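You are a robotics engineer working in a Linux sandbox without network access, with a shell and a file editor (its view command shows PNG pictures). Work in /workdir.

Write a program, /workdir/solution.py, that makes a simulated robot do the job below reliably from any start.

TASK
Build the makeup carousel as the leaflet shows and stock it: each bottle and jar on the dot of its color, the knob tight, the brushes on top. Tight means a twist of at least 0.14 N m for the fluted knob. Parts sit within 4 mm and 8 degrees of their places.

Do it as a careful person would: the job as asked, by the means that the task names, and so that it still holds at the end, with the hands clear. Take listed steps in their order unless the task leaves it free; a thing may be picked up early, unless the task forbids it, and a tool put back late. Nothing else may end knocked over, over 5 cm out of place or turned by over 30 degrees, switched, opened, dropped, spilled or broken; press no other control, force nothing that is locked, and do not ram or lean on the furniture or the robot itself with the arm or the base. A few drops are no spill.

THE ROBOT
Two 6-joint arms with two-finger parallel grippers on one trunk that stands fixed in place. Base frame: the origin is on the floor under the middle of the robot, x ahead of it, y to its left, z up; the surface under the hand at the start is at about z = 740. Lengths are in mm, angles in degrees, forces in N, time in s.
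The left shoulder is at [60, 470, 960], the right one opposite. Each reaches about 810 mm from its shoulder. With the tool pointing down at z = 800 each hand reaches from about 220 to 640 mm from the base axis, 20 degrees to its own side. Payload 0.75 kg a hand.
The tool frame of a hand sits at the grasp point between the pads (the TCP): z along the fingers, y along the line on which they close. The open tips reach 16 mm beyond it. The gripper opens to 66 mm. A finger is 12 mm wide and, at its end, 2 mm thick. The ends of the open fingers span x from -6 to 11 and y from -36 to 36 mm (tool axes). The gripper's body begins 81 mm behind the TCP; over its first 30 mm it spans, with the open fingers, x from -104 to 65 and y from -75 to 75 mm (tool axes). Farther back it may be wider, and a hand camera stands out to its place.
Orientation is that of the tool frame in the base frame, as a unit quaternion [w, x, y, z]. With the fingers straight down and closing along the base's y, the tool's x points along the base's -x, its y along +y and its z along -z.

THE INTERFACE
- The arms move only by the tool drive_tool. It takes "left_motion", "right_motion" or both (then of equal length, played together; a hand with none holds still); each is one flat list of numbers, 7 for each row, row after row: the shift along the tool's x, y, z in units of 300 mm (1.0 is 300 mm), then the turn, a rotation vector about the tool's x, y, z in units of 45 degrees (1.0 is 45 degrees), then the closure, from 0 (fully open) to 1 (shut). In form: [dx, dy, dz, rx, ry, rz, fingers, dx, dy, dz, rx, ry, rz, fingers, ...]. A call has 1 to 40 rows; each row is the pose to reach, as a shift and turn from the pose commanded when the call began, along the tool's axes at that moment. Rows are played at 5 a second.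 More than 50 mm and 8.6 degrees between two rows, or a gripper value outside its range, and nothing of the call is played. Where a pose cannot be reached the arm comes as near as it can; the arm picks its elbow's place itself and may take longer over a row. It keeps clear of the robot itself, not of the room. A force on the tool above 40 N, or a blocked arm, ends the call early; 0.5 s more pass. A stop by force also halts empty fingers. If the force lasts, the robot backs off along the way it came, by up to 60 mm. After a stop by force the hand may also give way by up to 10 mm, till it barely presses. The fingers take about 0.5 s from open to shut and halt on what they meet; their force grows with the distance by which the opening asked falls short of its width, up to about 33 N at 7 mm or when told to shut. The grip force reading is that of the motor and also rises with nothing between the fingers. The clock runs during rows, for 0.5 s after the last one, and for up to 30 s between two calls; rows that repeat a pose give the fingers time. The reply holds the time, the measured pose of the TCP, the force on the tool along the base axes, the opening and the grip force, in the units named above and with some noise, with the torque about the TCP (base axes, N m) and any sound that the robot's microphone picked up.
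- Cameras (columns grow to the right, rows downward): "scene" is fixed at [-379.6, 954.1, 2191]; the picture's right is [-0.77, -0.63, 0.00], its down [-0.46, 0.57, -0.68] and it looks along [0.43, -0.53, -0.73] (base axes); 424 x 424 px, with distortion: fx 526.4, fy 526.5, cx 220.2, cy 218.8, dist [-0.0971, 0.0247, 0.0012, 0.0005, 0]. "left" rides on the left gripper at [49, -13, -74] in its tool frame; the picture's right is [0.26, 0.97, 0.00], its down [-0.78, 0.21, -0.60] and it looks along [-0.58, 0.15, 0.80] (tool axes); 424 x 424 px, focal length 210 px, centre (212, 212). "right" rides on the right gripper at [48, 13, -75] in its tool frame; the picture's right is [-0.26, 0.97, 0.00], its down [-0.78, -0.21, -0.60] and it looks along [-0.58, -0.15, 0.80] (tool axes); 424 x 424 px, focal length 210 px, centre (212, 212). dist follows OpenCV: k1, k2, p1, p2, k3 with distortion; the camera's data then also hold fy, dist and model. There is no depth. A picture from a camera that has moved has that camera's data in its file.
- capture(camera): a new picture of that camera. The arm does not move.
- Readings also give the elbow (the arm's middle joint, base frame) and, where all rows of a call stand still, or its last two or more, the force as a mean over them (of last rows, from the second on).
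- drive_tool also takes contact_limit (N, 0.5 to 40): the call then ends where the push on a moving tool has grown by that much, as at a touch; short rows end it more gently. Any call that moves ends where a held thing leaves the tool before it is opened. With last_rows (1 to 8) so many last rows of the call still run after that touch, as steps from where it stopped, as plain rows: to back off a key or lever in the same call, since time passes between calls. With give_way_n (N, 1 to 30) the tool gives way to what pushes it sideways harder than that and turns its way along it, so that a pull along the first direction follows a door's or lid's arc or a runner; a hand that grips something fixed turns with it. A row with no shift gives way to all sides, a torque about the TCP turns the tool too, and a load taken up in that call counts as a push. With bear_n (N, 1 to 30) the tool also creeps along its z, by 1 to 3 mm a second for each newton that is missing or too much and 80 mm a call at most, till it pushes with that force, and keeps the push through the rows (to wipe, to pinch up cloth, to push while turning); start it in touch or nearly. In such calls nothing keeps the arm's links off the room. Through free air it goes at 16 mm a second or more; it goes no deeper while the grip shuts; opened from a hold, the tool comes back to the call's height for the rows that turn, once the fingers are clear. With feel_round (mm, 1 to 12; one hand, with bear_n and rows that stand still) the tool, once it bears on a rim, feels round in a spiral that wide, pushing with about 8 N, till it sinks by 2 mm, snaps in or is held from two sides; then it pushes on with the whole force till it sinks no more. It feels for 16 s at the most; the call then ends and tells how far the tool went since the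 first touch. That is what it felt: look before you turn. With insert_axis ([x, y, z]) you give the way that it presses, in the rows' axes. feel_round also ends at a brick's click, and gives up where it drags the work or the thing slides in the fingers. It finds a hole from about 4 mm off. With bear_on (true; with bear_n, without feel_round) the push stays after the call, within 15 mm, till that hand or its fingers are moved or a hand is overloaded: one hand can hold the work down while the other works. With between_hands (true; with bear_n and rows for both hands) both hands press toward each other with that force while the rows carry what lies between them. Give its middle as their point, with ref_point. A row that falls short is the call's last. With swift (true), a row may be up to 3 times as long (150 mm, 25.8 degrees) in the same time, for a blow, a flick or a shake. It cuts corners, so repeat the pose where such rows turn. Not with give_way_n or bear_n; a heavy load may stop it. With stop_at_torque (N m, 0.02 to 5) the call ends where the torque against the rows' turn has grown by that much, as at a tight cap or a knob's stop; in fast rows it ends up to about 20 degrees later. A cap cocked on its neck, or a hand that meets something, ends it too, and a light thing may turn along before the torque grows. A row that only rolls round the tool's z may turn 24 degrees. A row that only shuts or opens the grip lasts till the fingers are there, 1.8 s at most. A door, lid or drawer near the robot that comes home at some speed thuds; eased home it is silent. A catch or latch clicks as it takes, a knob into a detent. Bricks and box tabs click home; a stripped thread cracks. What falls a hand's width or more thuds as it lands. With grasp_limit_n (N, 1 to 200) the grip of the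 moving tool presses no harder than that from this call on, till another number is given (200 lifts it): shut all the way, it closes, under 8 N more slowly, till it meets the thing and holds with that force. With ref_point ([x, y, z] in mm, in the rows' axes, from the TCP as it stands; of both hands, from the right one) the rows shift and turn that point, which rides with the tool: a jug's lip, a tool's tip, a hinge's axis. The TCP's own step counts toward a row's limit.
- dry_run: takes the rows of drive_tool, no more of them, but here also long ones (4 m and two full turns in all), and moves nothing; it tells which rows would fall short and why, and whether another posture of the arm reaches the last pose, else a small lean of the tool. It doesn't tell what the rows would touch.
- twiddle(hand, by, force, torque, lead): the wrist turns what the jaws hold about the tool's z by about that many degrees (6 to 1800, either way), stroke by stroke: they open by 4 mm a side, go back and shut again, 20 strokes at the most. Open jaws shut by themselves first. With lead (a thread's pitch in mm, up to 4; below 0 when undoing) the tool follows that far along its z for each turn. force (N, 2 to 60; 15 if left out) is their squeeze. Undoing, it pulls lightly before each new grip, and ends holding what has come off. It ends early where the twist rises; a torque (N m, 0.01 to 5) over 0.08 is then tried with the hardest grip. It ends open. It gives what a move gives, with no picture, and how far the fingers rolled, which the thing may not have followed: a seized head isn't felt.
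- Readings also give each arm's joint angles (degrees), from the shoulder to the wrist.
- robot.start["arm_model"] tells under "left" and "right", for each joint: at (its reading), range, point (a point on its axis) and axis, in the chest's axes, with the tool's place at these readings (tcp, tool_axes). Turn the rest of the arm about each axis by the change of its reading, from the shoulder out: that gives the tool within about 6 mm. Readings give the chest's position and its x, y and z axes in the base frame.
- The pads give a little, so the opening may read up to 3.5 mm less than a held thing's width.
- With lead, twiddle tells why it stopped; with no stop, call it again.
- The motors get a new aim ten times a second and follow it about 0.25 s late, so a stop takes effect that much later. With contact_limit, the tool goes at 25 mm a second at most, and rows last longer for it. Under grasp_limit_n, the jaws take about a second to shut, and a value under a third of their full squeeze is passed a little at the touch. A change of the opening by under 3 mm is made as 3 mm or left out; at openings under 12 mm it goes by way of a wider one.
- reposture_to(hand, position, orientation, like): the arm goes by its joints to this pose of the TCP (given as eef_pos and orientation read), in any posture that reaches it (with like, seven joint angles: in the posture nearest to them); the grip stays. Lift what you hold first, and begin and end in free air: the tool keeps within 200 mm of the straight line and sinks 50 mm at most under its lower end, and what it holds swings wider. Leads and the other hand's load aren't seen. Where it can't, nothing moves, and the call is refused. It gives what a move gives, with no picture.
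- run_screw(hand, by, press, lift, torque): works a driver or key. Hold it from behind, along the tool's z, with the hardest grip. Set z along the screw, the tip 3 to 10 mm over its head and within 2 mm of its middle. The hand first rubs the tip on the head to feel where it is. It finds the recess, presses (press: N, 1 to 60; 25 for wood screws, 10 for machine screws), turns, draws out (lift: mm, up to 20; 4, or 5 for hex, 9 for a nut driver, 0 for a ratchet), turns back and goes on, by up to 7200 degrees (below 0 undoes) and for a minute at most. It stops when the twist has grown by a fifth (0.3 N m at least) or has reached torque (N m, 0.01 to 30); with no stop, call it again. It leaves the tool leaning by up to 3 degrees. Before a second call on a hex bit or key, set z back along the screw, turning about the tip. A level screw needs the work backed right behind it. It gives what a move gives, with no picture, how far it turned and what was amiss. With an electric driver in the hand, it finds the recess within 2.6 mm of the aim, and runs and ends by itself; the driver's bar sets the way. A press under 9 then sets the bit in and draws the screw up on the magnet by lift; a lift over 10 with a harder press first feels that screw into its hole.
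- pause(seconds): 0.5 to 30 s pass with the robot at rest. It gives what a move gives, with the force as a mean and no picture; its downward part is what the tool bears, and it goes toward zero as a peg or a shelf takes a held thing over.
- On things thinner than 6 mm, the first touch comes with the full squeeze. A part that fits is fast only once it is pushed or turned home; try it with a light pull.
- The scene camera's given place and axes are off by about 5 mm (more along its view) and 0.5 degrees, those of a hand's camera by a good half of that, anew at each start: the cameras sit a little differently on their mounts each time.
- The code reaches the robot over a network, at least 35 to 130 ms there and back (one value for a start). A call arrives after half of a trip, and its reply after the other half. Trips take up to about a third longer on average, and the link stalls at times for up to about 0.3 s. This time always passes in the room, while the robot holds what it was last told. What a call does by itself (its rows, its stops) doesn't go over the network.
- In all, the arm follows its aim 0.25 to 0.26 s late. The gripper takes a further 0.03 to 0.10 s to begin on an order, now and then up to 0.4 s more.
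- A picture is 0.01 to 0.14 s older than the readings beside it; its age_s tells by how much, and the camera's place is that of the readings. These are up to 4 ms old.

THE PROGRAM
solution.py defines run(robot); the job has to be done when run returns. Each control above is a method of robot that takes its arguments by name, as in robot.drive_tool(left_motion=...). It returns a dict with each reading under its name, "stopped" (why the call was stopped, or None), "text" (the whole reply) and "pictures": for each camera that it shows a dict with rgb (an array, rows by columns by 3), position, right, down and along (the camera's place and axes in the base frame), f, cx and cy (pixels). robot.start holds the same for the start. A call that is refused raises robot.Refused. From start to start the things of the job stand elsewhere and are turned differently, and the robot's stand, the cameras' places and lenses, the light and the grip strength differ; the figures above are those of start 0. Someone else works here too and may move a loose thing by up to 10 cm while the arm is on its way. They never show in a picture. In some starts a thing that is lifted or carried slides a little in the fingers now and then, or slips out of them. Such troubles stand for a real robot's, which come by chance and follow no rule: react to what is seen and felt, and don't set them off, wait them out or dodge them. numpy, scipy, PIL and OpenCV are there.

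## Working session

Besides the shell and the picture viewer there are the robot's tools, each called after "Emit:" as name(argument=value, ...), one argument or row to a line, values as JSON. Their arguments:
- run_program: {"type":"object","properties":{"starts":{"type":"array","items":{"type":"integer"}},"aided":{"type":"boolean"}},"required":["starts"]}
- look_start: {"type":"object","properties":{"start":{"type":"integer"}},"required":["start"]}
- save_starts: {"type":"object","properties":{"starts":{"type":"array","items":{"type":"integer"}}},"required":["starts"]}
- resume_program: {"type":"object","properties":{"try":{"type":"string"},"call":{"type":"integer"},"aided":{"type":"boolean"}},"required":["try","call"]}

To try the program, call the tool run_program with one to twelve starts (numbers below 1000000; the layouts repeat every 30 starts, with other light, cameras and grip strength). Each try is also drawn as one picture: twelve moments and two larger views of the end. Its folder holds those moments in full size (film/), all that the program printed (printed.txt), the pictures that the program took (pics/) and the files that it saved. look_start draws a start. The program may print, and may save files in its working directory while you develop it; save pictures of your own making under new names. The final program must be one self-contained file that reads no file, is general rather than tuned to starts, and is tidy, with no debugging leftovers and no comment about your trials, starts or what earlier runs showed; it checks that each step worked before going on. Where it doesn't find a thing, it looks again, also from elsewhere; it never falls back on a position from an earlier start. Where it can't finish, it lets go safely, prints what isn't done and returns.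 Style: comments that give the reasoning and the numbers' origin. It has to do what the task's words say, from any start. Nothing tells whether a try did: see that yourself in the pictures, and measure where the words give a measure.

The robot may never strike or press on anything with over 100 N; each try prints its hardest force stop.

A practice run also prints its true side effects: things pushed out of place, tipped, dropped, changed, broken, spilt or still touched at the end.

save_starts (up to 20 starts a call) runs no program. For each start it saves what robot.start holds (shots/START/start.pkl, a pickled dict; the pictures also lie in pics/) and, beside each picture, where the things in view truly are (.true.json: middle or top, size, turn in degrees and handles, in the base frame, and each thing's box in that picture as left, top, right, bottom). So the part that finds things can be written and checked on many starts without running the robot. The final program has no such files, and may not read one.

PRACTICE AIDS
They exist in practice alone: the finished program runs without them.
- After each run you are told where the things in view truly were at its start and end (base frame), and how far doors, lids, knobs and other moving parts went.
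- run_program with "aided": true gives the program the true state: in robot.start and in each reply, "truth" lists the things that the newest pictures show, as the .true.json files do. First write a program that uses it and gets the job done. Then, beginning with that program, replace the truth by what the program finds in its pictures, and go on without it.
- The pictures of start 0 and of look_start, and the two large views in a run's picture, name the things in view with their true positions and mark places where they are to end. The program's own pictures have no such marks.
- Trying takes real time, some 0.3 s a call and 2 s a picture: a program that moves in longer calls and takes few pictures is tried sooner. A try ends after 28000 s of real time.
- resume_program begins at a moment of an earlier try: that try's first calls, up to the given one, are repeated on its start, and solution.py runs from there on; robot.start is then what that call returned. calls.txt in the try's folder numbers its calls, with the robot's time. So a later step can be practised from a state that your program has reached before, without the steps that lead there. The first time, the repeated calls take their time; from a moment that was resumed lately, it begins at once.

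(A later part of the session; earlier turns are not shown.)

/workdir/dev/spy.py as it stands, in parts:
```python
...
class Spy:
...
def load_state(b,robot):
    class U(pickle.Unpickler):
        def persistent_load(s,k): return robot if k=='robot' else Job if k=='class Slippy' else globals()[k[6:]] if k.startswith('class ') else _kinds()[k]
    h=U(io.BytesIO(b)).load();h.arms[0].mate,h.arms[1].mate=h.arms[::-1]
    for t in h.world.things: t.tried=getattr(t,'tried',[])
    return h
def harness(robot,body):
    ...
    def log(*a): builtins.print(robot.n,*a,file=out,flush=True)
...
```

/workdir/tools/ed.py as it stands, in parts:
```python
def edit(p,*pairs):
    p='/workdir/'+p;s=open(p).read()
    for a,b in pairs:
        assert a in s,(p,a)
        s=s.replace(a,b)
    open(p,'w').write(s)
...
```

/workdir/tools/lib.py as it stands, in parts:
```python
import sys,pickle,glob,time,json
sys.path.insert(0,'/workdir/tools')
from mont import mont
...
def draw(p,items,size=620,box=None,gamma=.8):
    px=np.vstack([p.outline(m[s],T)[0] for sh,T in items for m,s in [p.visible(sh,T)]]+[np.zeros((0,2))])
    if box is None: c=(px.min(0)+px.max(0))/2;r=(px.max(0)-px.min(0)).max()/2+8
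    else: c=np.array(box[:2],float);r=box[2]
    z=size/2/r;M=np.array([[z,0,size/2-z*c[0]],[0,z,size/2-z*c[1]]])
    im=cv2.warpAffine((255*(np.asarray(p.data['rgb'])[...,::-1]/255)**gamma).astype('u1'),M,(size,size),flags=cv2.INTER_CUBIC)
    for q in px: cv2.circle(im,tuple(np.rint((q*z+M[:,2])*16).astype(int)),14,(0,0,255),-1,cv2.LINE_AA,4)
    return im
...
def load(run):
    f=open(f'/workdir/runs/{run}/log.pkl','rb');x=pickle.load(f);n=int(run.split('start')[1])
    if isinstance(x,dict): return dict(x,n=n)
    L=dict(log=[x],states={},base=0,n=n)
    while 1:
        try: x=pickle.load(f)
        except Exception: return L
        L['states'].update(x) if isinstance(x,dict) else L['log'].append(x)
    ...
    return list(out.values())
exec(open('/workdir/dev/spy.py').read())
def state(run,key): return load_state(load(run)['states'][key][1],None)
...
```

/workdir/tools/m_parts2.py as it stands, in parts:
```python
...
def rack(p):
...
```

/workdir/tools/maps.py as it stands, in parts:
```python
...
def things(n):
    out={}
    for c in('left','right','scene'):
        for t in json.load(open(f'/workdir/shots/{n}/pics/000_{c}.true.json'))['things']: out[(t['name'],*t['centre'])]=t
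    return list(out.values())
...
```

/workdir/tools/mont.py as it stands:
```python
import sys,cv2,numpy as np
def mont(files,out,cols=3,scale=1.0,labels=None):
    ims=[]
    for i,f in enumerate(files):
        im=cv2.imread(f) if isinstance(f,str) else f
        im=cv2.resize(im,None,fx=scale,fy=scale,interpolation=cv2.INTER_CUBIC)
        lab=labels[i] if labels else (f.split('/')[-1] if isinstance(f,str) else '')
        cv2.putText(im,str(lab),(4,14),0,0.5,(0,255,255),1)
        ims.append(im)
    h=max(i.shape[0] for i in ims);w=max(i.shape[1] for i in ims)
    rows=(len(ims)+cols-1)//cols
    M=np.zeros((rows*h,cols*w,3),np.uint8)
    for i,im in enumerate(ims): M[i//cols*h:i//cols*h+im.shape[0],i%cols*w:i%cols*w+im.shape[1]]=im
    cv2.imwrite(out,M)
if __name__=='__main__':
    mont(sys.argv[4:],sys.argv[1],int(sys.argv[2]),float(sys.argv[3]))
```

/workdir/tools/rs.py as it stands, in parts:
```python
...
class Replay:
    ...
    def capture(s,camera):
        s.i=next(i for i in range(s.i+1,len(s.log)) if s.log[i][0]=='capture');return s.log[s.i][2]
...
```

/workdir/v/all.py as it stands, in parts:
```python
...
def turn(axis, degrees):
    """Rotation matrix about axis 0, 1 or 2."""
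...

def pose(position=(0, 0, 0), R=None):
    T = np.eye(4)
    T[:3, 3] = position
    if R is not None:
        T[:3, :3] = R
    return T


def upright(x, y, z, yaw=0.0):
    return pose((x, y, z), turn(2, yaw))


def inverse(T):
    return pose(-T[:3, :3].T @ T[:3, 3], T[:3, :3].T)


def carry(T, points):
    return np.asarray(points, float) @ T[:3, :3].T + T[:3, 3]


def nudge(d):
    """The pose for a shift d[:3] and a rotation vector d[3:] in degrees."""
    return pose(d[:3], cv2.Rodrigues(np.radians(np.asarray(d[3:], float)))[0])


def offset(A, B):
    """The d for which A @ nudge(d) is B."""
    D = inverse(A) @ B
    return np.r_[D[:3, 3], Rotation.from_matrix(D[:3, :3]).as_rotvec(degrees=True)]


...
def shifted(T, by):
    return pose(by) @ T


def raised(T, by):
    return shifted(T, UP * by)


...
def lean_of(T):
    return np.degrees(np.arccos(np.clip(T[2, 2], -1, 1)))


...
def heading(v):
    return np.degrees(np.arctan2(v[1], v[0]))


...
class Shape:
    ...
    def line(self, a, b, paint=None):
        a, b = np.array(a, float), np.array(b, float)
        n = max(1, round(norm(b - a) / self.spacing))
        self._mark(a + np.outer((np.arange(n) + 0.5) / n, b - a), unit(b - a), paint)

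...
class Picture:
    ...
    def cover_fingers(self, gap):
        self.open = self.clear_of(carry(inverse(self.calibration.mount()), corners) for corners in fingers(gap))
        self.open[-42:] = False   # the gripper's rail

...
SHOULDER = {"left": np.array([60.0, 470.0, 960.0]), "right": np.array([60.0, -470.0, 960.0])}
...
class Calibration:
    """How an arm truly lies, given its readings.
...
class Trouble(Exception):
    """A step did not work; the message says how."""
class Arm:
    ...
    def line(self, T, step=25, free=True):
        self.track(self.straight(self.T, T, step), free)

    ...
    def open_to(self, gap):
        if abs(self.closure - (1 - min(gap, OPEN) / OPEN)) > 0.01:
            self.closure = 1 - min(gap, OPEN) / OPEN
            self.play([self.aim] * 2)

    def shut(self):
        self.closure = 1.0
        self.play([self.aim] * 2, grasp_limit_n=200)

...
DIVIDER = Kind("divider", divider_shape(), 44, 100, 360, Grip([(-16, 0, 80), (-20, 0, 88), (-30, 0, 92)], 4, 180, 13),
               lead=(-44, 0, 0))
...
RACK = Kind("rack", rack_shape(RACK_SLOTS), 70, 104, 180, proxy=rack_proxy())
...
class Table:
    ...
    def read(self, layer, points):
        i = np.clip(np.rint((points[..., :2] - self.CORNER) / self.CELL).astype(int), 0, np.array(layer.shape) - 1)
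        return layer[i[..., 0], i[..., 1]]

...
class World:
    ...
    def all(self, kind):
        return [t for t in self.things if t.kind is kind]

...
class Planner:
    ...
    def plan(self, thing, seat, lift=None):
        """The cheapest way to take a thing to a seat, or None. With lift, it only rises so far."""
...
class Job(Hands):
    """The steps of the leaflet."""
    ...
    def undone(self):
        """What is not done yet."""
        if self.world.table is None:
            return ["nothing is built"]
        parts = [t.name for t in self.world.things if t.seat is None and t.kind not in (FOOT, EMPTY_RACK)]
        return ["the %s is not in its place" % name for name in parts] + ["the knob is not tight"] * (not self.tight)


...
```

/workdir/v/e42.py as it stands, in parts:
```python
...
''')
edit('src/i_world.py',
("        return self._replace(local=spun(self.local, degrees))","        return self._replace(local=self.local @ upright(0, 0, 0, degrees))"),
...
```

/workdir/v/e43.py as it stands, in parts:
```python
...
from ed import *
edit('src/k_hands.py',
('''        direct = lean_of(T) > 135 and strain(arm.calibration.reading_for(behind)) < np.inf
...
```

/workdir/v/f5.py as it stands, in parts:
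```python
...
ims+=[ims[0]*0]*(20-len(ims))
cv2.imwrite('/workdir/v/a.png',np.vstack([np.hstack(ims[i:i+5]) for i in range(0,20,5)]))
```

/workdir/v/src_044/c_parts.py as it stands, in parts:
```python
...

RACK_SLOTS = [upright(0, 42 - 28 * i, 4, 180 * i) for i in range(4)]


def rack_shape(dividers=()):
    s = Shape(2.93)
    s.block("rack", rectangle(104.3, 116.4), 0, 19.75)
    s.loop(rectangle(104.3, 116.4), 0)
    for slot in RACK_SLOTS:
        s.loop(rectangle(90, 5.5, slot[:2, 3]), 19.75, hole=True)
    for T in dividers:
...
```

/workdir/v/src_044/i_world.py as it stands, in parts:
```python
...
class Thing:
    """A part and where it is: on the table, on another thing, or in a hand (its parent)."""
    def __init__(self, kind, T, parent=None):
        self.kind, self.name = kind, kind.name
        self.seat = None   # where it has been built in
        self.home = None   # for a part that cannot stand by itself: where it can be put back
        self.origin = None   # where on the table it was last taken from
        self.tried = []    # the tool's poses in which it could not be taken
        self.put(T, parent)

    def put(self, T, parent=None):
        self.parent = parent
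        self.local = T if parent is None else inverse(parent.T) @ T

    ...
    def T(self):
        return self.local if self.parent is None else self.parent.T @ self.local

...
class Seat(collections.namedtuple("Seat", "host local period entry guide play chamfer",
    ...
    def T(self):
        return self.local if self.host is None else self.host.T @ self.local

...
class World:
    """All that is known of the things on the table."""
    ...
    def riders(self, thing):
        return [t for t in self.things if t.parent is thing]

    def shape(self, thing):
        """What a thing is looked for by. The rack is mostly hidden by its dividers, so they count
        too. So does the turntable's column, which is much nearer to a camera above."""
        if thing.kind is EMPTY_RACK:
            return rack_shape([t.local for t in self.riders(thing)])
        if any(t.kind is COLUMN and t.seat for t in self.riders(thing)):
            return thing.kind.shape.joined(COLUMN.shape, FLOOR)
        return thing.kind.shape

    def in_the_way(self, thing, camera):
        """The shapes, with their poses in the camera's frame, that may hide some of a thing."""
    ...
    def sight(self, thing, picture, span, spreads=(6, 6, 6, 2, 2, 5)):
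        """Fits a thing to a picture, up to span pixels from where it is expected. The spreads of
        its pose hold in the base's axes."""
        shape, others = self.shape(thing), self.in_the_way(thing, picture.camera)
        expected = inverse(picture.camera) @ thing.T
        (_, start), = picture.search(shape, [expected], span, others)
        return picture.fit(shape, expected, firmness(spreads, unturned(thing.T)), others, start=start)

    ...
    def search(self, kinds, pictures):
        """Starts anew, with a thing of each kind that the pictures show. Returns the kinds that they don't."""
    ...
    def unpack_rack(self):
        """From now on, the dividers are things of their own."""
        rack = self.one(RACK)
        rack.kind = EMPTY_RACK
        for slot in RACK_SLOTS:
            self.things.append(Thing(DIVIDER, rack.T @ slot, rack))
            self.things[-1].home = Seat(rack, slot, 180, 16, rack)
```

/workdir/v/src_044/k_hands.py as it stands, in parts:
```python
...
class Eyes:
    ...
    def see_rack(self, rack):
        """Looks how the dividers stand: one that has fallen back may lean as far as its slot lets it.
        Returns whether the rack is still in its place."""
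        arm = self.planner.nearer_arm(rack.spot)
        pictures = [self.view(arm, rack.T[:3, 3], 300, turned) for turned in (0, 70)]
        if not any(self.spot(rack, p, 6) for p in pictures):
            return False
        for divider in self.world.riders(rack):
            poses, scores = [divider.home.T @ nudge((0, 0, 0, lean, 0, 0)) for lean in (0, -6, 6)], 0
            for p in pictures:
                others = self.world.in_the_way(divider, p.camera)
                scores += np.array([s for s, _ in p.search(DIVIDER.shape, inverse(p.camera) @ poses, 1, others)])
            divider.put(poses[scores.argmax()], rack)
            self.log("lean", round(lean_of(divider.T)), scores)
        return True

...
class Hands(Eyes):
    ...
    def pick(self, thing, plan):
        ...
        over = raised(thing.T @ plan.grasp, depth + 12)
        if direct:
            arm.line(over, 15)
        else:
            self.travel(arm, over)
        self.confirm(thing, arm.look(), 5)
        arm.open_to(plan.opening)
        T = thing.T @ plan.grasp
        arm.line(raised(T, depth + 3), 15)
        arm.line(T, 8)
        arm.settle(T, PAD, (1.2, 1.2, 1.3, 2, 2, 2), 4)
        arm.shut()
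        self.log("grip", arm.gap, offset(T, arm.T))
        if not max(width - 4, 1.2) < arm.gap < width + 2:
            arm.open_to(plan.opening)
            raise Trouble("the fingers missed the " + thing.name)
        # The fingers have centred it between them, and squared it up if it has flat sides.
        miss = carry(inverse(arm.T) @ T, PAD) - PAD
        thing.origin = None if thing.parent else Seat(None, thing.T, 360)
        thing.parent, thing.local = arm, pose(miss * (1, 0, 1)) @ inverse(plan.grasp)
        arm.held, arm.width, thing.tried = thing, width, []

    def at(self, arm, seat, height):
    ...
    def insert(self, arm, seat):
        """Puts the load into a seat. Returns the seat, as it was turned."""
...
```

```bash
cd /workdir && cat > v/e.py <<'E'
import sys;sys.path.insert(0,'tools')
from ed import edit
edit('src/c_parts.py',('''RACK_SLOTS = [upright(0, 42 - 28 * i, 4, 180 * i) for i in range(4)]
''','''RACK_SLOTS = [upright(0, 42 - 28 * i, 4, 180 * i) for i in range(4)]


def in_slot(shift):
    """How a divider rests that has fallen back so far toward one end of its slot, which is 90 mm long
    and 16 mm deep: one corner reaches the floor, and the lower edge rides on the slot's end."""
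    corner, slope = np.array([-44 * np.sign(shift), 0, 0]), heading((89 - abs(shift), 16))
    return pose(corner + (shift, 0, 0), turn(1, -np.sign(shift) * slope)) @ pose(-corner)
'''))
edit('src/i_world.py',('''        self.origin = None   # where on the table it was last taken from
''','''        self.lean = np.eye(4)   # how it leans there, off the pose T in which the fingers will have it
        self.origin = None   # where on the table it was last taken from
'''),('rack_shape([t.local for t in self.riders(thing)])','rack_shape([t.local @ t.lean for t in self.riders(thing)])'))
edit('src/k_hands.py',('''        """Looks how the dividers stand: one that has fallen back may lean as far as its slot lets it.
        Returns whether the rack is still in its place."""''','''        """Looks how the dividers stand: one that has fallen back may have missed its slot's middle, and
        may lean by the 6 degrees that this allows. Returns whether the rack is still in its place."""'''),
('''        for divider in self.world.riders(rack):
            poses, scores = [divider.home.T @ nudge((0, 0, 0, lean, 0, 0)) for lean in (0, -6, 6)], 0
''','''        rests = [(in_slot(shift), pose(R=turn(0, lean))) for shift in range(-40, 41, 4) for lean in (0, -6, 6)]
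        for divider in self.world.riders(rack):
            poses, scores = [divider.home.T @ rest @ lean for rest, lean in rests], 0
'''),('''            divider.put(poses[scores.argmax()], rack)
            self.log("lean", round(lean_of(divider.T)), scores)
''','''            rest, divider.lean = rests[scores.argmax()]
            divider.put(divider.home.T @ rest, rack)
            self.log("lean", offset(np.eye(4), rest @ divider.lean), np.sort(scores)[::-1][:3], scores[30])
'''),('''        arm.line(raised(T, depth + 3), 15)
''','''        # The fingers come down on both sides of its top and, if it leans, stand it up on their way.
        aside = (thing.T @ thing.lean - thing.T)[:3, 2] * thing.kind.height
        arm.line(shifted(raised(T, depth + 3), aside), 15)
'''),('''        arm.held, arm.width, thing.tried = thing, width, []
''','''        arm.held, arm.width, thing.tried, thing.lean = thing, width, [], np.eye(4)
'''))
edit('dev/spy.py',("t.tried=getattr(t,'tried',[])","t.tried=getattr(t,'tried',[]);t.lean=getattr(t,'lean',np.eye(4))"))
E
python3 v/e.py; cat runs/045_start124/pics/535_right.json; cat > v/g13.py <<'E'
import sys;sys.path.insert(0,'/workdir/tools')
from lib import *
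from PIL import Image
class P(Picture):
    cam=None
    camera=property(lambda s:s.cam)
def pic(k):
    d=json.load(open(f'/workdir/runs/045_start124/pics/{k}_right.json'));d['rgb']=np.array(Image.open(f'/workdir/runs/045_start124/pics/{k}_right.png').convert('RGB'))
    p=P(d,Calibration('right'),None);p.cam=pose(d['position'],np.array([d['right'],d['down'],d['along']]).T);p.cover_fingers(66);return p
w=World();rack=Thing(RACK,upright(639,-421.5,740,16));w.things=[rack];w.unpack_rack();w.things.pop()
ps=[pic(535),pic(537)]
for p in ps:
    for span in(40,4):
        f=w.sight(rack,p,span,(15,15,15,4,4,5));p.cam=rack.T@inverse(f.T)
    print(f.match,f.visible)
rests=[(s,l) for s in range(-40,41,4) for l in(0,-6,6)]
for d in w.riders(rack):
    t0=time.time();poses=[d.home.T@in_slot(s)@pose(R=turn(0,l)) for s,l in rests];sc=0
    for p in ps: sc=sc+np.array([s for s,_ in p.search(DIVIDER.shape,inverse(p.camera)@poses,1,w.in_the_way(d,p.camera))])
    o=np.argsort(-sc)[:4];print([(rests[i],round(sc[i],1)) for i in o],round(sc[30],1),carry(poses[o[0]],(0,0,50)),round(time.time()-t0,1))
    d.put(poses[o[0]],rack)
cv2.imwrite('/workdir/v/a.png',np.hstack([draw(p,[(w.shape(rack),inverse(p.camera)@rack.T)]) for p in ps]))
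E
python3 v/g13.py
```

```text
{"position": [492.8, -403.5, 993.9], "right": [0.284, 0.9588, -0.0009], "down": [0.6584, -0.1944, 0.727], "along": [0.6969, -0.2071, -0.6866], "f": 210.2, "cx": 212.0, "cy": 212.0, "age_s": 0.052}0.7865168539325843 0.40577507598784196
0.7771084337349398 0.378419452887538
[((0, 0), np.float64(16.8)), ((8, 0), np.float64(16.4)), ((4, 0), np.float64(15.8)), ((-4, 0), np.float64(15.5))] 16.8 [ 627.42 -381.13  794.  ] 0.1
[((-24, 6), np.float64(22.8)), ((-28, 6), np.float64(21.7)), ((-20, 6), np.float64(21.2)), ((-32, 6), np.float64(16.7))] 4.2 [ 644.12 -400.03  802.8 ] 0.1
[((0, 0), np.float64(22.7)), ((8, 0), np.float64(15.0)), ((4, 0), np.float64(14.8)), ((12, 0), np.float64(13.4))] 22.7 [ 642.86 -434.96  794.  ] 0.1
```

```bash
cd /workdir && cat > v/e.py <<'E'
import sys;sys.path.insert(0,'tools')
from ed import edit
edit('src/k_hands.py',('''        rests = [(in_slot(shift), pose(R=turn(0, lean))) for shift in range(-40, 41, 4) for lean in (0, -6, 6)]
''','''        shifts = sorted(range(-40, 41, 4), key=abs)
        rests = [(in_slot(shift), pose(R=turn(0, lean))) for shift in shifts for lean in (0, -6, 6)]
'''),('''            rest, divider.lean = rests[scores.argmax()]
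''','''            scores[0] *= 1.1   # in doubt, it stands as it should
            rest, divider.lean = rests[scores.argmax()]
'''),('np.sort(scores)[::-1][:3], scores[30])','np.sort(scores)[::-1][:3], scores[0])'))
E
python3 v/e.py; cat > dev/crook.py <<'E'
def tell(job,robot,thing):
    r=robot.capture(camera='scene');rack=thing.home.host
    tr=[t['centre'] for t in r.get('truth') or [] if t['name']=='divider']
    job.log('TRUTH',tr,'MODEL',[carry(t.T@t.lean,(0,0,50)).round() for t in job.world.all(DIVIDER)])
def run(robot):
    def body(robot):
        rs=np.random.RandomState(int(abs(np.asarray(robot.start['pictures']['scene']['rgb']).sum()))%10**6)
        todo=[1]
        class Slippy(Job):
            def pick(s,thing,plan):
                if thing.kind is DIVIDER: tell(s,robot,thing)
                Job.pick(s,thing,plan)
                if thing.kind is DIVIDER and thing not in todo:
                    todo.append(thing);arm=plan.arm;T=arm.T
                    out=thing.T[:3,0]*np.sign(thing.T[:2,0]@(thing.spot-SHOULDER[arm.side][:2]))
                    sh=rs.choice([0,1,1,1,-.6])*rs.uniform(8,28);le=rs.choice([-4,4]);s.log('TEST drop',round(sh),le)
                    arm.line(raised(T,22),10)
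                    lean=thing.T@pose(R=turn(0,le))@inverse(thing.T)
                    arm.line(shifted(lean@arm.T,out*sh),8)
                    arm.line(raised(arm.T,-4),8,free=False)
                    arm.open_to(arm.gap+14);arm.held=None
                    try: arm.line(raised(arm.T,50),20)
                    finally: arm.held=thing;arm.shut()
                    raise Trouble('the %s slipped out of the fingers'%thing.name)
        Slippy.__qualname__='Slippy';globals()['Slippy']=Slippy
        job=Slippy(robot)
        for phase in (job.build,job.leave):
            try: phase()
            except Trouble as trouble: print("Giving up: %s."%trouble)
        print("Not done: "+"; ".join(job.undone()) if job.undone() else "The carousel is built and stocked.")
    harness(robot,body)
E
python3 tools/build.py crook
```

```text
2736 lines
```

Emit:
run_program(
  starts=[124,128,121,127,105,113],
  aided=true,
)

```text
start 124: the program ran to its end; ended at 934 s after 536 calls; force stops 0; side effects: none; picture: runs/046_start124/film.png
truly, at the start (base frame, mm): carousel foot middle [497.0, -5.0, 766.0], turned -97.0 degrees; glide ring middle [313.0, -165.0, 746.0], turned 72.0 degrees; big turntable middle [513.0, 223.0, 759.0], turned 96.0 degrees; nail lacquer middle [420.0, -165.0, 777.0], turned -10.0 degrees; nail lacquer middle [413.0, -414.0, 777.0], turned -49.0 degrees; balm jar middle [323.0, 79.0, 760.0], turned 25.0 degrees; balm jar middle [310.0, -345.0, 760.0], turned -120.0 degrees; foundation bottle middle [289.0, -481.0, 781.0], turned -112.0 degrees; foundation bottle middle [533.0, -133.0, 781.0], turned -96.0 degrees; perfume bottle middle [444.0, -296.0, 779.0], turned -148.0 degrees; grooved column middle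 [322.0, 181.0, 801.0], turned -135.0 degrees; divider middle [628.0, -381.0, 794.0], turned 16.0 degrees; divider middle [635.0, -408.0, 794.0], turned -164.0 degrees; divider middle [643.0, -435.0, 794.0], turned 16.0 degrees; divider middle [650.0, -462.0, 794.0], turned -164.0 degrees; top deck middle [659.0, -221.0, 750.0], turned -66.0 degrees
truly, at the end (base frame, mm): big turntable middle [344.0, -30.0, 785.0], turned 159.0 degrees; nail lacquer middle [336.0, 51.0, 808.0], turned -53.0 degrees; nail lacquer middle [290.0, 30.0, 808.0], turned -106.0 degrees; balm jar middle [264.0, -39.0, 791.0], turned -32.0 degrees; balm jar middle [285.0, -84.0, 791.0], turned -134.0 degrees; foundation bottle middle [353.0, -110.0, 812.0], turned -21.0 degrees; foundation bottle middle [399.0, -89.0, 812.0], turned -108.0 degrees; perfume bottle middle [415.0, 4.0, 810.0], turned 159.0 degrees; grooved column middle [344.0, -30.0, 832.0], turned 159.0 degrees; divider middle [628.0, -381.0, 794.0], turned 16.0 degrees; divider middle [635.0, -408.0, 794.0], turned -164.0 degrees; divider middle [642.0, -432.0, 794.0], turned 16.0 degrees; divider middle [586.0, -561.0, 742.0], turned -166.0 degrees; top deck middle [659.0, -221.0, 750.0], turned -66.0 degrees; kabuki brush middle [437.0, 391.0, 775.0], turned 69.0 degrees; kabuki brush middle [320.0, 258.0, 775.0], turned 71.0 degrees
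533 Try 7 with the divider: the fingers missed the divider.
534 Giving up: the divider would not go into its place.
536 Not done: the deck is not in its place; the brush is not in its place; the brush is not in its place; the

start 128: the program ran to its end; ended at 1896 s after 1112 calls; force stops 0; side effects: none; picture: runs/046_start128/film.png
truly, at the start (base frame, mm): carousel foot middle [607.0, 108.0, 766.0], turned 81.0 degrees; glide ring middle [368.0, -98.0, 746.0], turned 149.0 degrees; big turntable middle [581.0, 392.0, 759.0], turned -97.0 degrees; nail lacquer middle [448.0, 5.0, 777.0], turned -80.0 degrees; nail lacquer middle [550.0, -39.0, 777.0], turned -48.0 degrees; balm jar middle [494.0, -407.0, 760.0], turned 72.0 degrees; balm jar middle [344.0, -257.0, 760.0], turned -110.0 degrees; foundation bottle middle [481.0, -174.0, 781.0], turned -111.0 degrees; foundation bottle middle [474.0, -272.0, 781.0], turned -130.0 degrees; perfume bottle middle [401.0, -187.0, 779.0], turned -10.0 degrees; grooved column middle [376.0, 153.0, 801.0], turned 164.0 degrees; divider middle [636.0, -326.0, 794.0], turned 4.0 degrees; divider middle [638.0, -354.0, 794.0], turned -176.0 degrees; divider middle [640.0, -382.0, 794.0], turned 4.0 degrees; divider middle [642.0, -410.0, 794.0], turned -176.0 degrees; top deck middle [670.0, -194.0, 750.0], turned -103.0 degrees
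truly, at the end (base frame, mm): big turntable middle [369.0, -40.0, 785.0], turned -19.0 degrees; balm jar middle [450.0, -29.0, 791.0], turned 88.0 degrees; balm jar middle [428.0, 16.0, 791.0], turned -159.0 degrees; foundation bottle middle [359.0, 40.0, 812.0], turned -19.0 degrees; foundation bottle middle [313.0, 18.0, 812.0], turned -108.0 degrees; perfume bottle middle [300.0, -76.0, 810.0], turned 162.0 degrees; divider middle [389.0, 17.0, 821.0], turned 71.0 degrees; divider middle [349.0, -98.0, 821.0], turned -109.0 degrees; divider middle [428.0, -61.0, 821.0], turned -19.0 degrees; divider middle [312.0, -20.0, 821.0], turned 161.0 degrees; top deck middle [369.0, -40.0, 883.0], turned -20.0 degrees; kabuki brush middle [325.0, -61.0, 914.0], turned 58.0 degrees; kabuki brush middle [348.0, 4.0, 914.0], turned -152.0 degrees; kabuki brush middle [414.0, -19.0, 914.0], turned -73.0 degrees; kabuki brush middle [389.0, -84.0, 914.0], turned -121.0 degrees; fluted knob middle [369.0, -40.0, 897.0], turned 94.0 degrees
636 Try 1 with the divider: the divider slipped out of the fingers.
701 Try 1 with the divider: the divider slipped out of the fingers.
1112 The carousel is built and stocked.

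start 121: the program ran to its end; ended at 1893 s after 1146 calls; force stops 0; side effects: none; picture: runs/046_start121/film.png
truly, at the start (base frame, mm): carousel foot middle [383.0, 127.0, 766.0], turned -95.0 degrees; glide ring middle [528.0, 137.0, 746.0], turned 106.0 degrees; big turntable middle [410.0, 494.0, 759.0], turned 88.0 degrees; nail lacquer middle [311.0, -6.0, 777.0], turned 97.0 degrees; nail lacquer middle [276.0, -254.0, 777.0], turned -105.0 degrees; balm jar middle [237.0, 240.0, 760.0], turned -63.0 degrees; foundation bottle middle [212.0, -78.0, 781.0], turned 70.0 degrees; foundation bottle middle [205.0, -319.0, 781.0], turned -30.0 degrees; perfume bottle middle [325.0, -192.0, 779.0], turned 133.0 degrees; grooved column middle [509.0, 251.0, 801.0], turned 171.0 degrees; divider middle [460.0, -234.0, 794.0], turned -25.0 degrees; divider middle [449.0, -259.0, 794.0], turned 155.0 degrees; divider middle [437.0, -285.0, 794.0], turned -25.0 degrees; divider middle [425.0, -310.0, 794.0], turned 155.0 degrees; top deck middle [563.0, -79.0, 750.0], turned 139.0 degrees; kabuki brush middle [277.0, 336.0, 775.0], turned -52.0 degrees
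truly, at the end (base frame, mm): big turntable middle [363.0, -26.0, 785.0], turned 164.0 degrees; nail lacquer middle [348.0, 55.0, 808.0], turned -120.0 degrees; nail lacquer middle [304.0, 29.0, 808.0], turned -145.0 degrees; balm jar middle [283.0, -40.0, 791.0], turned 87.0 degrees; balm jar middle [308.0, -85.0, 791.0], turned 179.0 degrees; foundation bottle middle [378.0, -105.0, 812.0], turned -107.0 degrees; perfume bottle middle [430.0, 13.0, 810.0], turned 164.0 degrees; grooved column middle [363.0, -25.0, 832.0], turned 73.0 degrees; divider middle [422.0, -43.0, 821.0], turned -16.0 degrees; divider middle [304.0, -8.0, 821.0], turned 164.0 degrees; divider middle [380.0, 33.0, 821.0], turned 74.0 degrees; top deck middle [363.0, -25.0, 883.0], turned 74.0 degrees; kabuki brush middle [321.0, -48.0, 914.0], turned 167.0 degrees; kabuki brush middle [386.0, -67.0, 914.0], turned 101.0 degrees; kabuki brush middle [406.0, -2.0, 914.0], turned -118.0 degrees; kabuki brush middle [340.0, 18.0, 914.0], turned 71.0 degrees
660 Try 1 with the divider: the divider slipped out of the fingers.
729 Try 1 with the divider: the divider slipped out of the fingers.
1146 The carousel is built and stocked.

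start 127: the program ran to its end; ended at 1071 s after 606 calls; force stops 0; side effects: none; picture: runs/046_start127/film.png
truly, at the start (base frame, mm): carousel foot middle [425.0, 47.0, 766.0], turned -71.0 degrees; glide ring middle [399.0, -121.0, 746.0], turned -58.0 degrees; big turntable middle [465.0, 392.0, 759.0], turned -164.0 degrees; nail lacquer middle [244.0, -393.0, 777.0], turned 179.0 degrees; nail lacquer middle [373.0, -419.0, 777.0], turned 89.0 degrees; balm jar middle [278.0, -216.0, 760.0], turned -48.0 degrees; balm jar middle [277.0, -53.0, 760.0], turned -126.0 degrees; foundation bottle middle [467.0, -453.0, 781.0], turned -69.0 degrees; foundation bottle middle [572.0, 151.0, 781.0], turned -144.0 degrees; perfume bottle middle [398.0, -243.0, 779.0], turned 176.0 degrees; grooved column middle [254.0, 163.0, 801.0], turned 26.0 degrees; divider middle [468.0, -303.0, 794.0], turned -3.0 degrees; divider middle [467.0, -331.0, 794.0], turned 177.0 degrees; divider middle [465.0, -359.0, 794.0], turned -3.0 degrees; divider middle [464.0, -387.0, 794.0], turned 177.0 degrees; top deck middle [569.0, -159.0, 750.0], turned -7.0 degrees
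truly, at the end (base frame, mm): big turntable middle [333.0, -26.0, 785.0], turned 63.0 degrees; nail lacquer middle [414.0, -26.0, 808.0], turned 92.0 degrees; nail lacquer middle [398.0, 22.0, 808.0], turned 55.0 degrees; balm jar middle [334.0, 56.0, 791.0], turned 55.0 degrees; balm jar middle [285.0, 40.0, 791.0], turned -111.0 degrees; foundation bottle middle [252.0, -25.0, 812.0], turned -27.0 degrees; foundation bottle middle [268.0, -73.0, 812.0], turned 152.0 degrees; perfume bottle middle [357.0, -99.0, 810.0], turned 63.0 degrees; grooved column middle [333.0, -26.0, 832.0], turned -27.0 degrees; divider middle [468.0, -303.0, 794.0], turned -3.0 degrees; divider middle [280.0, 2.0, 821.0], turned 153.0 degrees; divider middle [465.0, -354.0, 794.0], turned -3.0 degrees; divider middle [456.0, -366.0, 808.0], turned 177.0 degrees; top deck middle [569.0, -159.0, 750.0], turned -7.0 degrees; kabuki brush middle [370.0, 570.0, 775.0], turned 171.0 degrees; kabuki brush middle [389.0, 199.0, 775.0], turned -54.0 degrees
603 Try 7 with the divider: the divider is not where it was.
604 Giving up: the divider would not go into its place.
606 Not done: the deck is not in its place; the brush is not in its place; the brush is not in its place; the

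start 105: the program ran to its end; ended at 1473 s after 796 calls; force stops 0; side effects: none; picture: runs/046_start105/film.png
truly, at the start (base frame, mm): carousel foot middle [498.0, 78.0, 766.0], turned -93.0 degrees; glide ring middle [565.0, -169.0, 746.0], turned 25.0 degrees; big turntable middle [448.0, 323.0, 759.0], turned -72.0 degrees; nail lacquer middle [290.0, -178.0, 777.0], turned -43.0 degrees; nail lacquer middle [415.0, -428.0, 777.0], turned -47.0 degrees; balm jar middle [415.0, -494.0, 760.0], turned -20.0 degrees; balm jar middle [331.0, -331.0, 760.0], turned 26.0 degrees; foundation bottle middle [328.0, -402.0, 781.0], turned 44.0 degrees; foundation bottle middle [395.0, -350.0, 781.0], turned 36.0 degrees; perfume bottle middle [316.0, 90.0, 779.0], turned 156.0 degrees; grooved column middle [275.0, 164.0, 801.0], turned -67.0 degrees; divider middle [608.0, -299.0, 794.0], turned -18.0 degrees; divider middle [600.0, -325.0, 794.0], turned 162.0 degrees; divider middle [591.0, -352.0, 794.0], turned -18.0 degrees; divider middle [583.0, -379.0, 794.0], turned 162.0 degrees; top deck middle [431.0, -159.0, 750.0], turned 96.0 degrees
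truly, at the end (base frame, mm): big turntable middle [305.0, 9.0, 785.0], turned -25.0 degrees; nail lacquer middle [307.0, -72.0, 808.0], turned -95.0 degrees; nail lacquer middle [355.0, -55.0, 808.0], turned -64.0 degrees; balm jar middle [386.0, 11.0, 791.0], turned -46.0 degrees; balm jar middle [369.0, 59.0, 791.0], turned 149.0 degrees; foundation bottle middle [303.0, 90.0, 812.0], turned 155.0 degrees; foundation bottle middle [255.0, 73.0, 812.0], turned 157.0 degrees; perfume bottle middle [232.0, -19.0, 810.0], turned 153.0 degrees; grooved column middle [305.0, 9.0, 832.0], turned -25.0 degrees; divider middle [608.0, -299.0, 794.0], turned -18.0 degrees; divider middle [250.0, 35.0, 821.0], turned 155.0 degrees; divider middle [585.0, -419.0, 756.0], turned -18.0 degrees; divider middle [280.0, -45.0, 821.0], turned -115.0 degrees; top deck middle [431.0, -159.0, 750.0], turned 96.0 degrees; kabuki brush middle [256.0, 260.0, 775.0], turned -102.0 degrees; kabuki brush middle [233.0, 332.0, 775.0], turned -93.0 degrees
793 Try 7 with the divider: the divider is not where it was.
794 Giving up: the divider would not go into its place.
796 Not done: the deck is not in its place; the brush is not in its place; the brush is not in its place; the

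start 113: the program ran to its end; ended at 1965 s after 1147 calls; force stops 0; side effects: none; picture: runs/046_start113/film.png
truly, at the start (base frame, mm): carousel foot middle [522.0, 45.0, 766.0], turned 86.0 degrees; glide ring middle [282.0, -47.0, 746.0], turned -81.0 degrees; big turntable middle [444.0, 355.0, 759.0], turned -81.0 degrees; nail lacquer middle [427.0, -121.0, 777.0], turned -118.0 degrees; nail lacquer middle [370.0, -352.0, 777.0], turned -43.0 degrees; balm jar middle [391.0, -477.0, 760.0], turned 120.0 degrees; balm jar middle [331.0, -255.0, 760.0], turned -47.0 degrees; foundation bottle middle [238.0, -256.0, 781.0], turned -24.0 degrees; foundation bottle middle [285.0, 19.0, 781.0], turned 156.0 degrees; perfume bottle middle [448.0, -377.0, 779.0], turned -143.0 degrees; grooved column middle [257.0, 96.0, 801.0], turned -101.0 degrees; divider middle [582.0, -315.0, 794.0], turned -15.0 degrees; divider middle [574.0, -342.0, 794.0], turned 165.0 degrees; divider middle [567.0, -369.0, 794.0], turned -15.0 degrees; divider middle [560.0, -396.0, 794.0], turned 165.0 degrees; top deck middle [543.0, -176.0, 750.0], turned -92.0 degrees
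truly, at the end (base frame, mm): big turntable middle [340.0, -44.0, 785.0], turned 155.0 degrees; nail lacquer middle [338.0, 37.0, 808.0], turned -148.0 degrees; nail lacquer middle [290.0, 19.0, 808.0], turned -117.0 degrees; balm jar middle [259.0, -47.0, 791.0], turned 176.0 degrees; balm jar middle [276.0, -94.0, 791.0], turned -68.0 degrees; foundation bottle middle [342.0, -126.0, 812.0], turned 64.0 degrees; foundation bottle middle [390.0, -109.0, 812.0], turned 155.0 degrees; divider middle [366.0, 10.0, 821.0], turned 66.0 degrees; divider middle [284.0, -18.0, 821.0], turned 155.0 degrees; divider middle [313.0, -100.0, 821.0], turned -115.0 degrees; top deck middle [340.0, -44.0, 883.0], turned -31.0 degrees; kabuki brush middle [386.0, -33.0, 914.0], turned -110.0 degrees; kabuki brush middle [352.0, -91.0, 914.0], turned 169.0 degrees; kabuki brush middle [292.0, -56.0, 914.0], turned -16.0 degrees; kabuki brush middle [328.0, 2.0, 914.0], turned 34.0 degrees; fluted knob middle [340.0, -44.0, 897.0], turned -2.0 degrees
679 Try 1 with the divider: the divider slipped out of the fingers.
750 Try 1 with the divider: the divider slipped out of the fingers.
1147 The carousel is built and stocked.
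```

```bash
cd /workdir; for n in 124 128 121 127 105 113; do echo == $n; awk '/TEST drop/{f=1} f' runs/046_start$n/log.txt | grep -E "TEST|SAY|lean|grip|plan div|MARK div" | awk '!/lean \[ ?-?0\. +-?0\. +-?0\. +-?0\. +-?0\. +-?0\.\]/' | sed '/MARK divider4/q' | cut -c1-130 | head -28; done
```

```text
== 124
413 TEST drop -8 -4
419 SAY Try 1 with the divider: the divider slipped out of the fingers.
427 lean [ 30.36   0.    11.89   0.   -15.68   0.  ] [3.12 3.11 3.06] 1.3129234664673535
427 plan divider right 2.7 28
437 grip 0.0 [-0.04 -1.06  0.67  0.2  -0.18 -0.05]
438 SAY Try 2 with the divider: the fingers missed the divider.
444 lean [ 37.83   0.    13.66  -5.95 -18.07  -0.95] [3.46 3.31 3.31] 1.392205515014474
444 plan divider right 5.4 36
456 grip 0.0 [ 0.69 -1.02  0.25  0.39 -0.01 -0.21]
457 SAY Try 3 with the divider: the fingers missed the divider.
463 lean [-37.83   0.    13.66   5.95  18.07  -0.95] [3.21 3.2  3.19] 1.4500060887718824
463 plan divider right 1.9 20
476 grip 0.0 [ 1.08  1.47  0.45 -0.4   0.54 -0.15]
477 SAY Try 4 with the divider: the fingers missed the divider.
483 lean [ 37.83   0.    13.66  -5.95 -18.07  -0.95] [3.58 3.57 3.48] 1.7143384473927175
483 plan divider right 8.5 28
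496 grip 0.0 [-2.06 -0.78 -1.51  0.07 -0.47  0.1 ]
497 SAY Try 5 with the divider: the fingers missed the divider.
503 lean [ 18.86   0.     9.94   5.97 -13.04   0.68] [4.44 4.29 4.16] 2.819952857801867
503 plan divider right 8.8 44
512 grip 0.0 [-1.05  0.26  0.58 -0.   -0.08  0.07]
513 SAY Try 6 with the divider: the fingers missed the divider.
519 lean [ 18.86   0.     9.94   5.97 -13.04   0.68] [4.87 4.67 4.57] 3.135790910972348
519 plan divider right 11.6 28
532 grip 0.0 [ 0.46 -0.73 -1.24  0.05  0.15 -0.01]
533 SAY Try 7 with the divider: the fingers missed the divider.
534 SAY Giving up: the divider would not go into its place.
536 SAY Not done: the deck is not in its place; the brush is not in its place; the brush is not in its place; the brush is not in 
== 128
489 TEST drop -10 4
495 SAY Try 1 with the divider: the divider slipped out of the fingers.
503 lean [ 14.98   0.     9.42   5.98 -12.35   0.65] [22.77 21.96 20.98] 4.649393153280095
503 plan divider right 3.1 28
516 grip 2.9 [-0.12 -0.79  1.5   0.01 -0.03  0.08]
552 MARK divider1 885 70 248
552 plan divider right 3.0 20
564 grip 2.9 [ 0.24 -0.4   0.05 -0.21 -0.27  0.07]
564 TEST drop 8 4
570 SAY Try 1 with the divider: the divider slipped out of the fingers.
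578 lean [-11.08   0.     8.95   5.98  11.73  -0.61] [21.22 20.99 18.2 ] 5.688073326178905
578 plan divider right 1.9 10
589 grip 2.9 [-0.51  0.27 -0.75 -0.52 -0.13  0.11]
618 MARK divider2 1051 85 248
618 plan divider right 1.6 20
630 grip 2.9 [-0.21 -0.52 -0.2   0.13  0.01  0.33]
630 TEST drop 11 -4
636 SAY Try 1 with the divider: the divider slipped out of the fingers.
644 lean [ 14.98   0.     9.42   0.   -12.36   0.  ] [20.78 20.17 16.82] 10.565477286132017
644 plan divider right 1.5 10
654 grip 2.9 [-0.08 -0.45  1.11 -0.11 -0.03  0.31]
682 MARK divider3 1213 98 248
682 plan divider right 1.5 10
695 grip 2.9 [ 0.82 -0.39  0.25 -0.08  0.35  0.08]
695 TEST drop 11 4
701 SAY Try 1 with the divider: the divider slipped out of the fingers.
709 lean [ 14.98   0.     9.42   5.98 -12.35   0.65] [22.61 22.04 18.15] 12.775646282200519
709 plan divider right 1.3 10
== 121
512 TEST drop 0 4
518 SAY Try 1 with the divider: the divider slipped out of the fingers.
526 lean [0. 0. 0. 6. 0. 0.] [21.73 16.54 15.56] 12.300129973295048
526 plan divider right 2.9 20
540 grip 2.9 [-0.48  0.12  0.83 -0.18 -0.42 -0.39]
572 MARK divider1 946 82 248
572 plan divider right 2.8 0
585 grip 2.9 [-1.06  0.79  1.46  0.08 -0.25  0.2 ]
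585 TEST drop 11 4
591 SAY Try 1 with the divider: the divider slipped out of the fingers.
600 lean [-14.98   0.     9.42   5.98  12.35  -0.65] [20.63 17.06 16.09] 5.398027617998412
600 plan divider right 1.9 20
611 grip 2.9 [ 0.07 -0.26  0.25  0.42  0.09  0.04]
641 MARK divider2 1087 88 248
641 plan divider right 1.7 10
654 grip 2.9 [1.24 0.31 0.16 0.02 0.46 0.12]
654 TEST drop 15 4
660 SAY Try 1 with the divider: the divider slipped out of the fingers.
668 lean [ 18.86   0.     9.94   5.97 -13.04   0.68] [21.61 20.72 16.75] 7.211763731581081
668 plan divider right 1.7 10
678 grip 2.9 [-0.42  0.81  0.9  -0.1  -0.13  0.19]
709 MARK divider3 1241 97 248
709 plan divider right 1.6 20
723 grip 2.9 [-1.12 -0.05 -0.45 -0.12  0.08 -0.17]
723 TEST drop 17 -4
729 SAY Try 1 with the divider: the divider slipped out of the fingers.
737 lean [ 22.72   0.    10.52   0.   -13.83   0.  ] [22.59 21.25 20.52] 12.434022205780469
737 plan divider right 1.7 20
== 127
440 TEST drop 22 4
446 SAY Try 1 with the divider: the divider slipped out of the fingers.
454 lean [-22.72   0.    10.52   5.97  13.82  -0.72] [21.46 19.4  18.56] 6.364216343332036
454 plan divider right 2.1 10
467 grip 2.9 [ 1.03  0.16  0.54 -0.17 -0.07 -0.28]
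494 MARK divider1 792 76 249
494 plan divider right 3.0 20
507 grip 2.9 [ 0.76  0.02  0.38  0.03 -0.02 -0.04]
507 TEST drop -10 4
513 SAY Try 1 with the divider: the divider slipped out of the fingers.
521 lean [-7.17  0.    8.53  5.98 11.16 -0.59] [8.87 7.33 7.24] 4.552031125329745
521 lean [ 0.  0.  0. -6.  0.  0.] [15.82 14.67 14.12] 6.964741401073122
521 plan divider right 2.1 10
527 SAY Try 2 with the divider: the divider is not where it was.
532 lean [-7.17  0.    8.53  5.98 11.16 -0.59] [8.71 7.81 7.08] 5.3780608889833355
532 lean [ 18.86   0.     9.94  -5.97 -13.04  -0.68] [14.88 14.82 14.81] 6.208935025716879
532 plan divider right 5.5 0
543 grip 0.0 [-0.86  0.52 -1.62 -0.1  -0.7   0.17]
544 SAY Try 3 with the divider: the fingers missed the divider.
550 lean [-7.17  0.    8.53  5.98 11.16 -0.59] [7.98 6.87 6.78] 3.9378662942828773
550 lean [ 0.  0.  0. -6.  0.  0.] [15.41 14.97 14.91] 8.048909482297402
550 plan divider right 5.9 20
561 grip 0.0 [-1.17 -0.21  0.35 -0.52 -0.39  0.22]
562 SAY Try 4 with the divider: the fingers missed the divider.
568 lean [-7.17  0.    8.53  5.98 11.16 -0.59] [8.01 7.35 6.88] 4.556274832940047
568 lean [ 0.  0.  0. -6.  0.  0.] [15.55 14.86 14.46] 8.64598853836307
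568 plan divider right 8.8 20
574 SAY Try 5 with the divider: the divider is not where it was.
== 105
526 TEST drop -12 4
532 SAY Try 1 with the divider: the divider slipped out of the fingers.
541 lean [ 18.86   0.     9.94   5.97 -13.04   0.68] [22.3  21.45 20.9 ] 5.530060577230199
541 plan divider right 3.2 28
551 grip 3.1 [ 0.38 -0.33  0.84  0.34 -0.02  0.13]
591 MARK divider1 972 78 248
591 plan divider right 2.9 20
605 grip 3.1 [-0.28 -0.52  0.98  0.22 -0.05 -0.05]
605 TEST drop 15 4
611 SAY Try 1 with the divider: the divider slipped out of the fingers.
620 lean [-18.86   0.     9.94   5.97  13.04  -0.68] [21.64 19.58 17.55] 6.475416969074315
620 plan divider right 1.9 20
630 grip 3.1 [ 0.53 -1.    0.53  0.23  0.07 -0.28]
660 MARK divider2 1153 93 248
660 plan divider right 1.7 10
676 grip 3.1 [-0.62  0.13 -0.25 -0.55  0.46  0.21]
676 TEST drop 16 4
682 SAY Try 1 with the divider: the divider slipped out of the fingers.
691 lean [ 11.08   0.     8.95   5.98 -11.73   0.61] [6.65 6.09 6.08] 3.1388216127226265
691 plan divider right 1.7 10
701 grip 0.0 [-1.2   0.73  0.83  0.1  -0.41 -0.38]
702 SAY Try 2 with the divider: the fingers missed the divider.
709 lean [ 11.08   0.     8.95   5.98 -11.73   0.61] [7.57 6.94 6.76] 2.933628969751878
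709 plan divider right 2.5 10
719 grip 0.0 [-0.26 -0.32 -0.03  0.48  0.09 -0.34]
720 SAY Try 3 with the divider: the fingers missed the divider.
729 lean [ 11.08   0.     8.95   5.98 -11.73   0.61] [6.81 6.15 6.12] 2.895445878560769
729 plan divider right 4.1 28
== 113
525 TEST drop -7 -4
531 SAY Try 1 with the divider: the divider slipped out of the fingers.
540 lean [ 11.08   0.     8.95  -5.98 -11.73  -0.61] [23.07 22.92 20.87] 6.165266667192804
540 plan divider right 1.9 20
553 grip 2.7 [-1.76  0.57  0.12 -0.21 -0.23  0.16]
586 MARK divider1 908 73 249
586 plan divider right 2.9 20
599 grip 2.7 [-0.12 -0.71 -0.23  0.36 -0.06  0.21]
599 TEST drop 11 -4
605 SAY Try 1 with the divider: the divider slipped out of the fingers.
614 lean [-14.98   0.     9.42   0.    12.36   0.  ] [22.68 22.23 17.75] 17.26005777087025
614 plan divider right 1.9 10
628 grip 2.7 [-0.55  0.99  0.99  0.35 -0.67 -0.14]
659 MARK divider2 1074 85 249
659 plan divider right 1.1 10
673 grip 2.7 [ 1.27 -0.09  0.26  0.14 -0.03 -0.15]
673 TEST drop 0 4
679 SAY Try 1 with the divider: the divider slipped out of the fingers.
688 lean [0. 0. 0. 6. 0. 0.] [21.73 16.86 16.62] 13.61025791386639
688 plan divider right 1.1 10
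702 grip 2.7 [ 0.59 -0.85  1.16  0.07  0.49  0.27]
730 MARK divider3 1221 94 249
730 plan divider right 0.9 0
744 grip 2.7 [-0.6  -0.12  0.15 -0.57  0.19 -0.1 ]
744 TEST drop 0 -4
750 SAY Try 1 with the divider: the divider slipped out of the fingers.
759 lean [ 0.  0.  0. -6.  0.  0.] [23.13 18.23 17.33] 13.210438903573621
759 plan divider right 0.9 0
```

```bash
cd /workdir && cat > v/g14.py <<'E'
import sys,os;sys.path.insert(0,'/workdir/tools')
from lib import *
for d in sorted(glob.glob('/workdir/runs/04[346]_*')+glob.glob('/workdir/runs/039_*')):
    if not os.path.exists(d+'/log.pkl'): continue
    T=open(d+'/log.txt').read().splitlines();ev=[]
    for i,l in enumerate(T):
        if 'slipped' in l and 'TEST' not in T[i-1]:
            g=[int(x.split()[0]) for x in T[:i] if x.split()[1:2]==['grip']][-1];ev.append((int(l.split()[0]),g,l.split('the ')[-2][:14]))
    if not ev: continue
    L=load(os.path.basename(d))['log']
    for n,g,name in ev:
        side='left' if 'left_motion' in L[g][1] else 'right';p0=np.array(L[g][2][side+'_eef_pos']);q=L[g][2][side+'_orientation'];R=Rotation.from_quat(np.r_[q[1:],q[0]]).as_matrix()
        k=next((k for k in range(g+1,n+1) if L[k][2].get('stopped') or L[k][2].get(side+'_finger_gap',99)<L[g][2][side+'_finger_gap']-3),n)
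        print(os.path.basename(d),name,'calls after grip',k-g,'moved',(np.array(L[k][2][side+'_eef_pos'])-p0).round(),'tilt',round(180-np.degrees(np.arccos(R[2,2]))),'dt',round(L[k][2]['time']-L[g][2]['time'],1),str(L[k][2].get('stopped'))[:60])
E
python3 v/g14.py
```

```text
039_start68 perfume slippe calls after grip 1 moved [ 1.  1. 86.] tilt 1 dt 2.3 stopped in row 6 (right hand): the held thing left the tool;
039_start68 turntable slip calls after grip 1 moved [  2.   2. 101.] tilt 17 dt 3.2 stopped in row 11 (left hand): the held thing left the tool;
039_start87 deck slipped o calls after grip 1 moved [ 2. -1. 91.] tilt 20 dt 2.5 stopped in row 6 (right hand): the held thing left the tool;
043_start101 purple lacquer calls after grip 1 moved [ 1. -1. 83.] tilt 11 dt 2.3 stopped in row 5 (right hand): the held thing left the tool;
043_start104 brown foundati calls after grip 1 moved [ 3. -1. 88.] tilt 8 dt 2.3 stopped in row 6 (left hand): the held thing left the tool; 
043_start104 brown foundati calls after grip 1 moved [ 0. -1. 75.] tilt 12 dt 2.3 stopped in row 5 (left hand): the held thing left the tool; 
043_start105 glide ring sli calls after grip 1 moved [  0.  -1. 113.] tilt 8 dt 2.8 stopped in row 7 (right hand): the held thing left the tool;
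043_start106 knob slipped o calls after grip 1 moved [  1.  -3. 132.] tilt 8 dt 2.8 stopped in row 8 (right hand): the held thing left the tool;
044_start113 glide ring sli calls after grip 1 moved [ 0. -3. 95.] tilt 3 dt 2.3 stopped in row 6 (right hand): the held thing left the tool;
044_start113 turntable slip calls after grip 1 moved [  3.  -4. 149.] tilt 11 dt 4.4 stopped in row 17 (left hand): the held thing left the tool;
044_start119 purple lacquer calls after grip 1 moved [  1.   1. 144.] tilt 2 dt 3.0 stopped in row 9 (right hand): the held thing left the tool;
046_start105 brown foundati calls after grip 1 moved [  4.  -9. 138.] tilt 17 dt 2.9 stopped in row 8 (right hand): the held thing left the tool;
046_start113 turntable slip calls after grip 1 moved [ 2.  0. 81.] tilt 11 dt 2.8 stopped in row 9 (left hand): the held thing left the tool; 
046_start113 column slipped calls after grip 1 moved [ 3.  1. 97.] tilt 18 dt 2.4 stopped in row 6 (right hand): the held thing left the tool;
046_start121 tan foundation calls after grip 1 moved [ 0.  0. 75.] tilt 3 dt 2.2 stopped in row 5 (right hand): the held thing left the tool;
046_start127 glide ring sli calls after grip 1 moved [ 2.  1. 90.] tilt 1 dt 2.3 stopped in row 6 (right hand): the held thing left the tool;
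046_start127 yellow jar sli calls after grip 1 moved [  0.  -3. 116.] tilt 9 dt 2.6 stopped in row 7 (right hand): the held thing left the tool;
```

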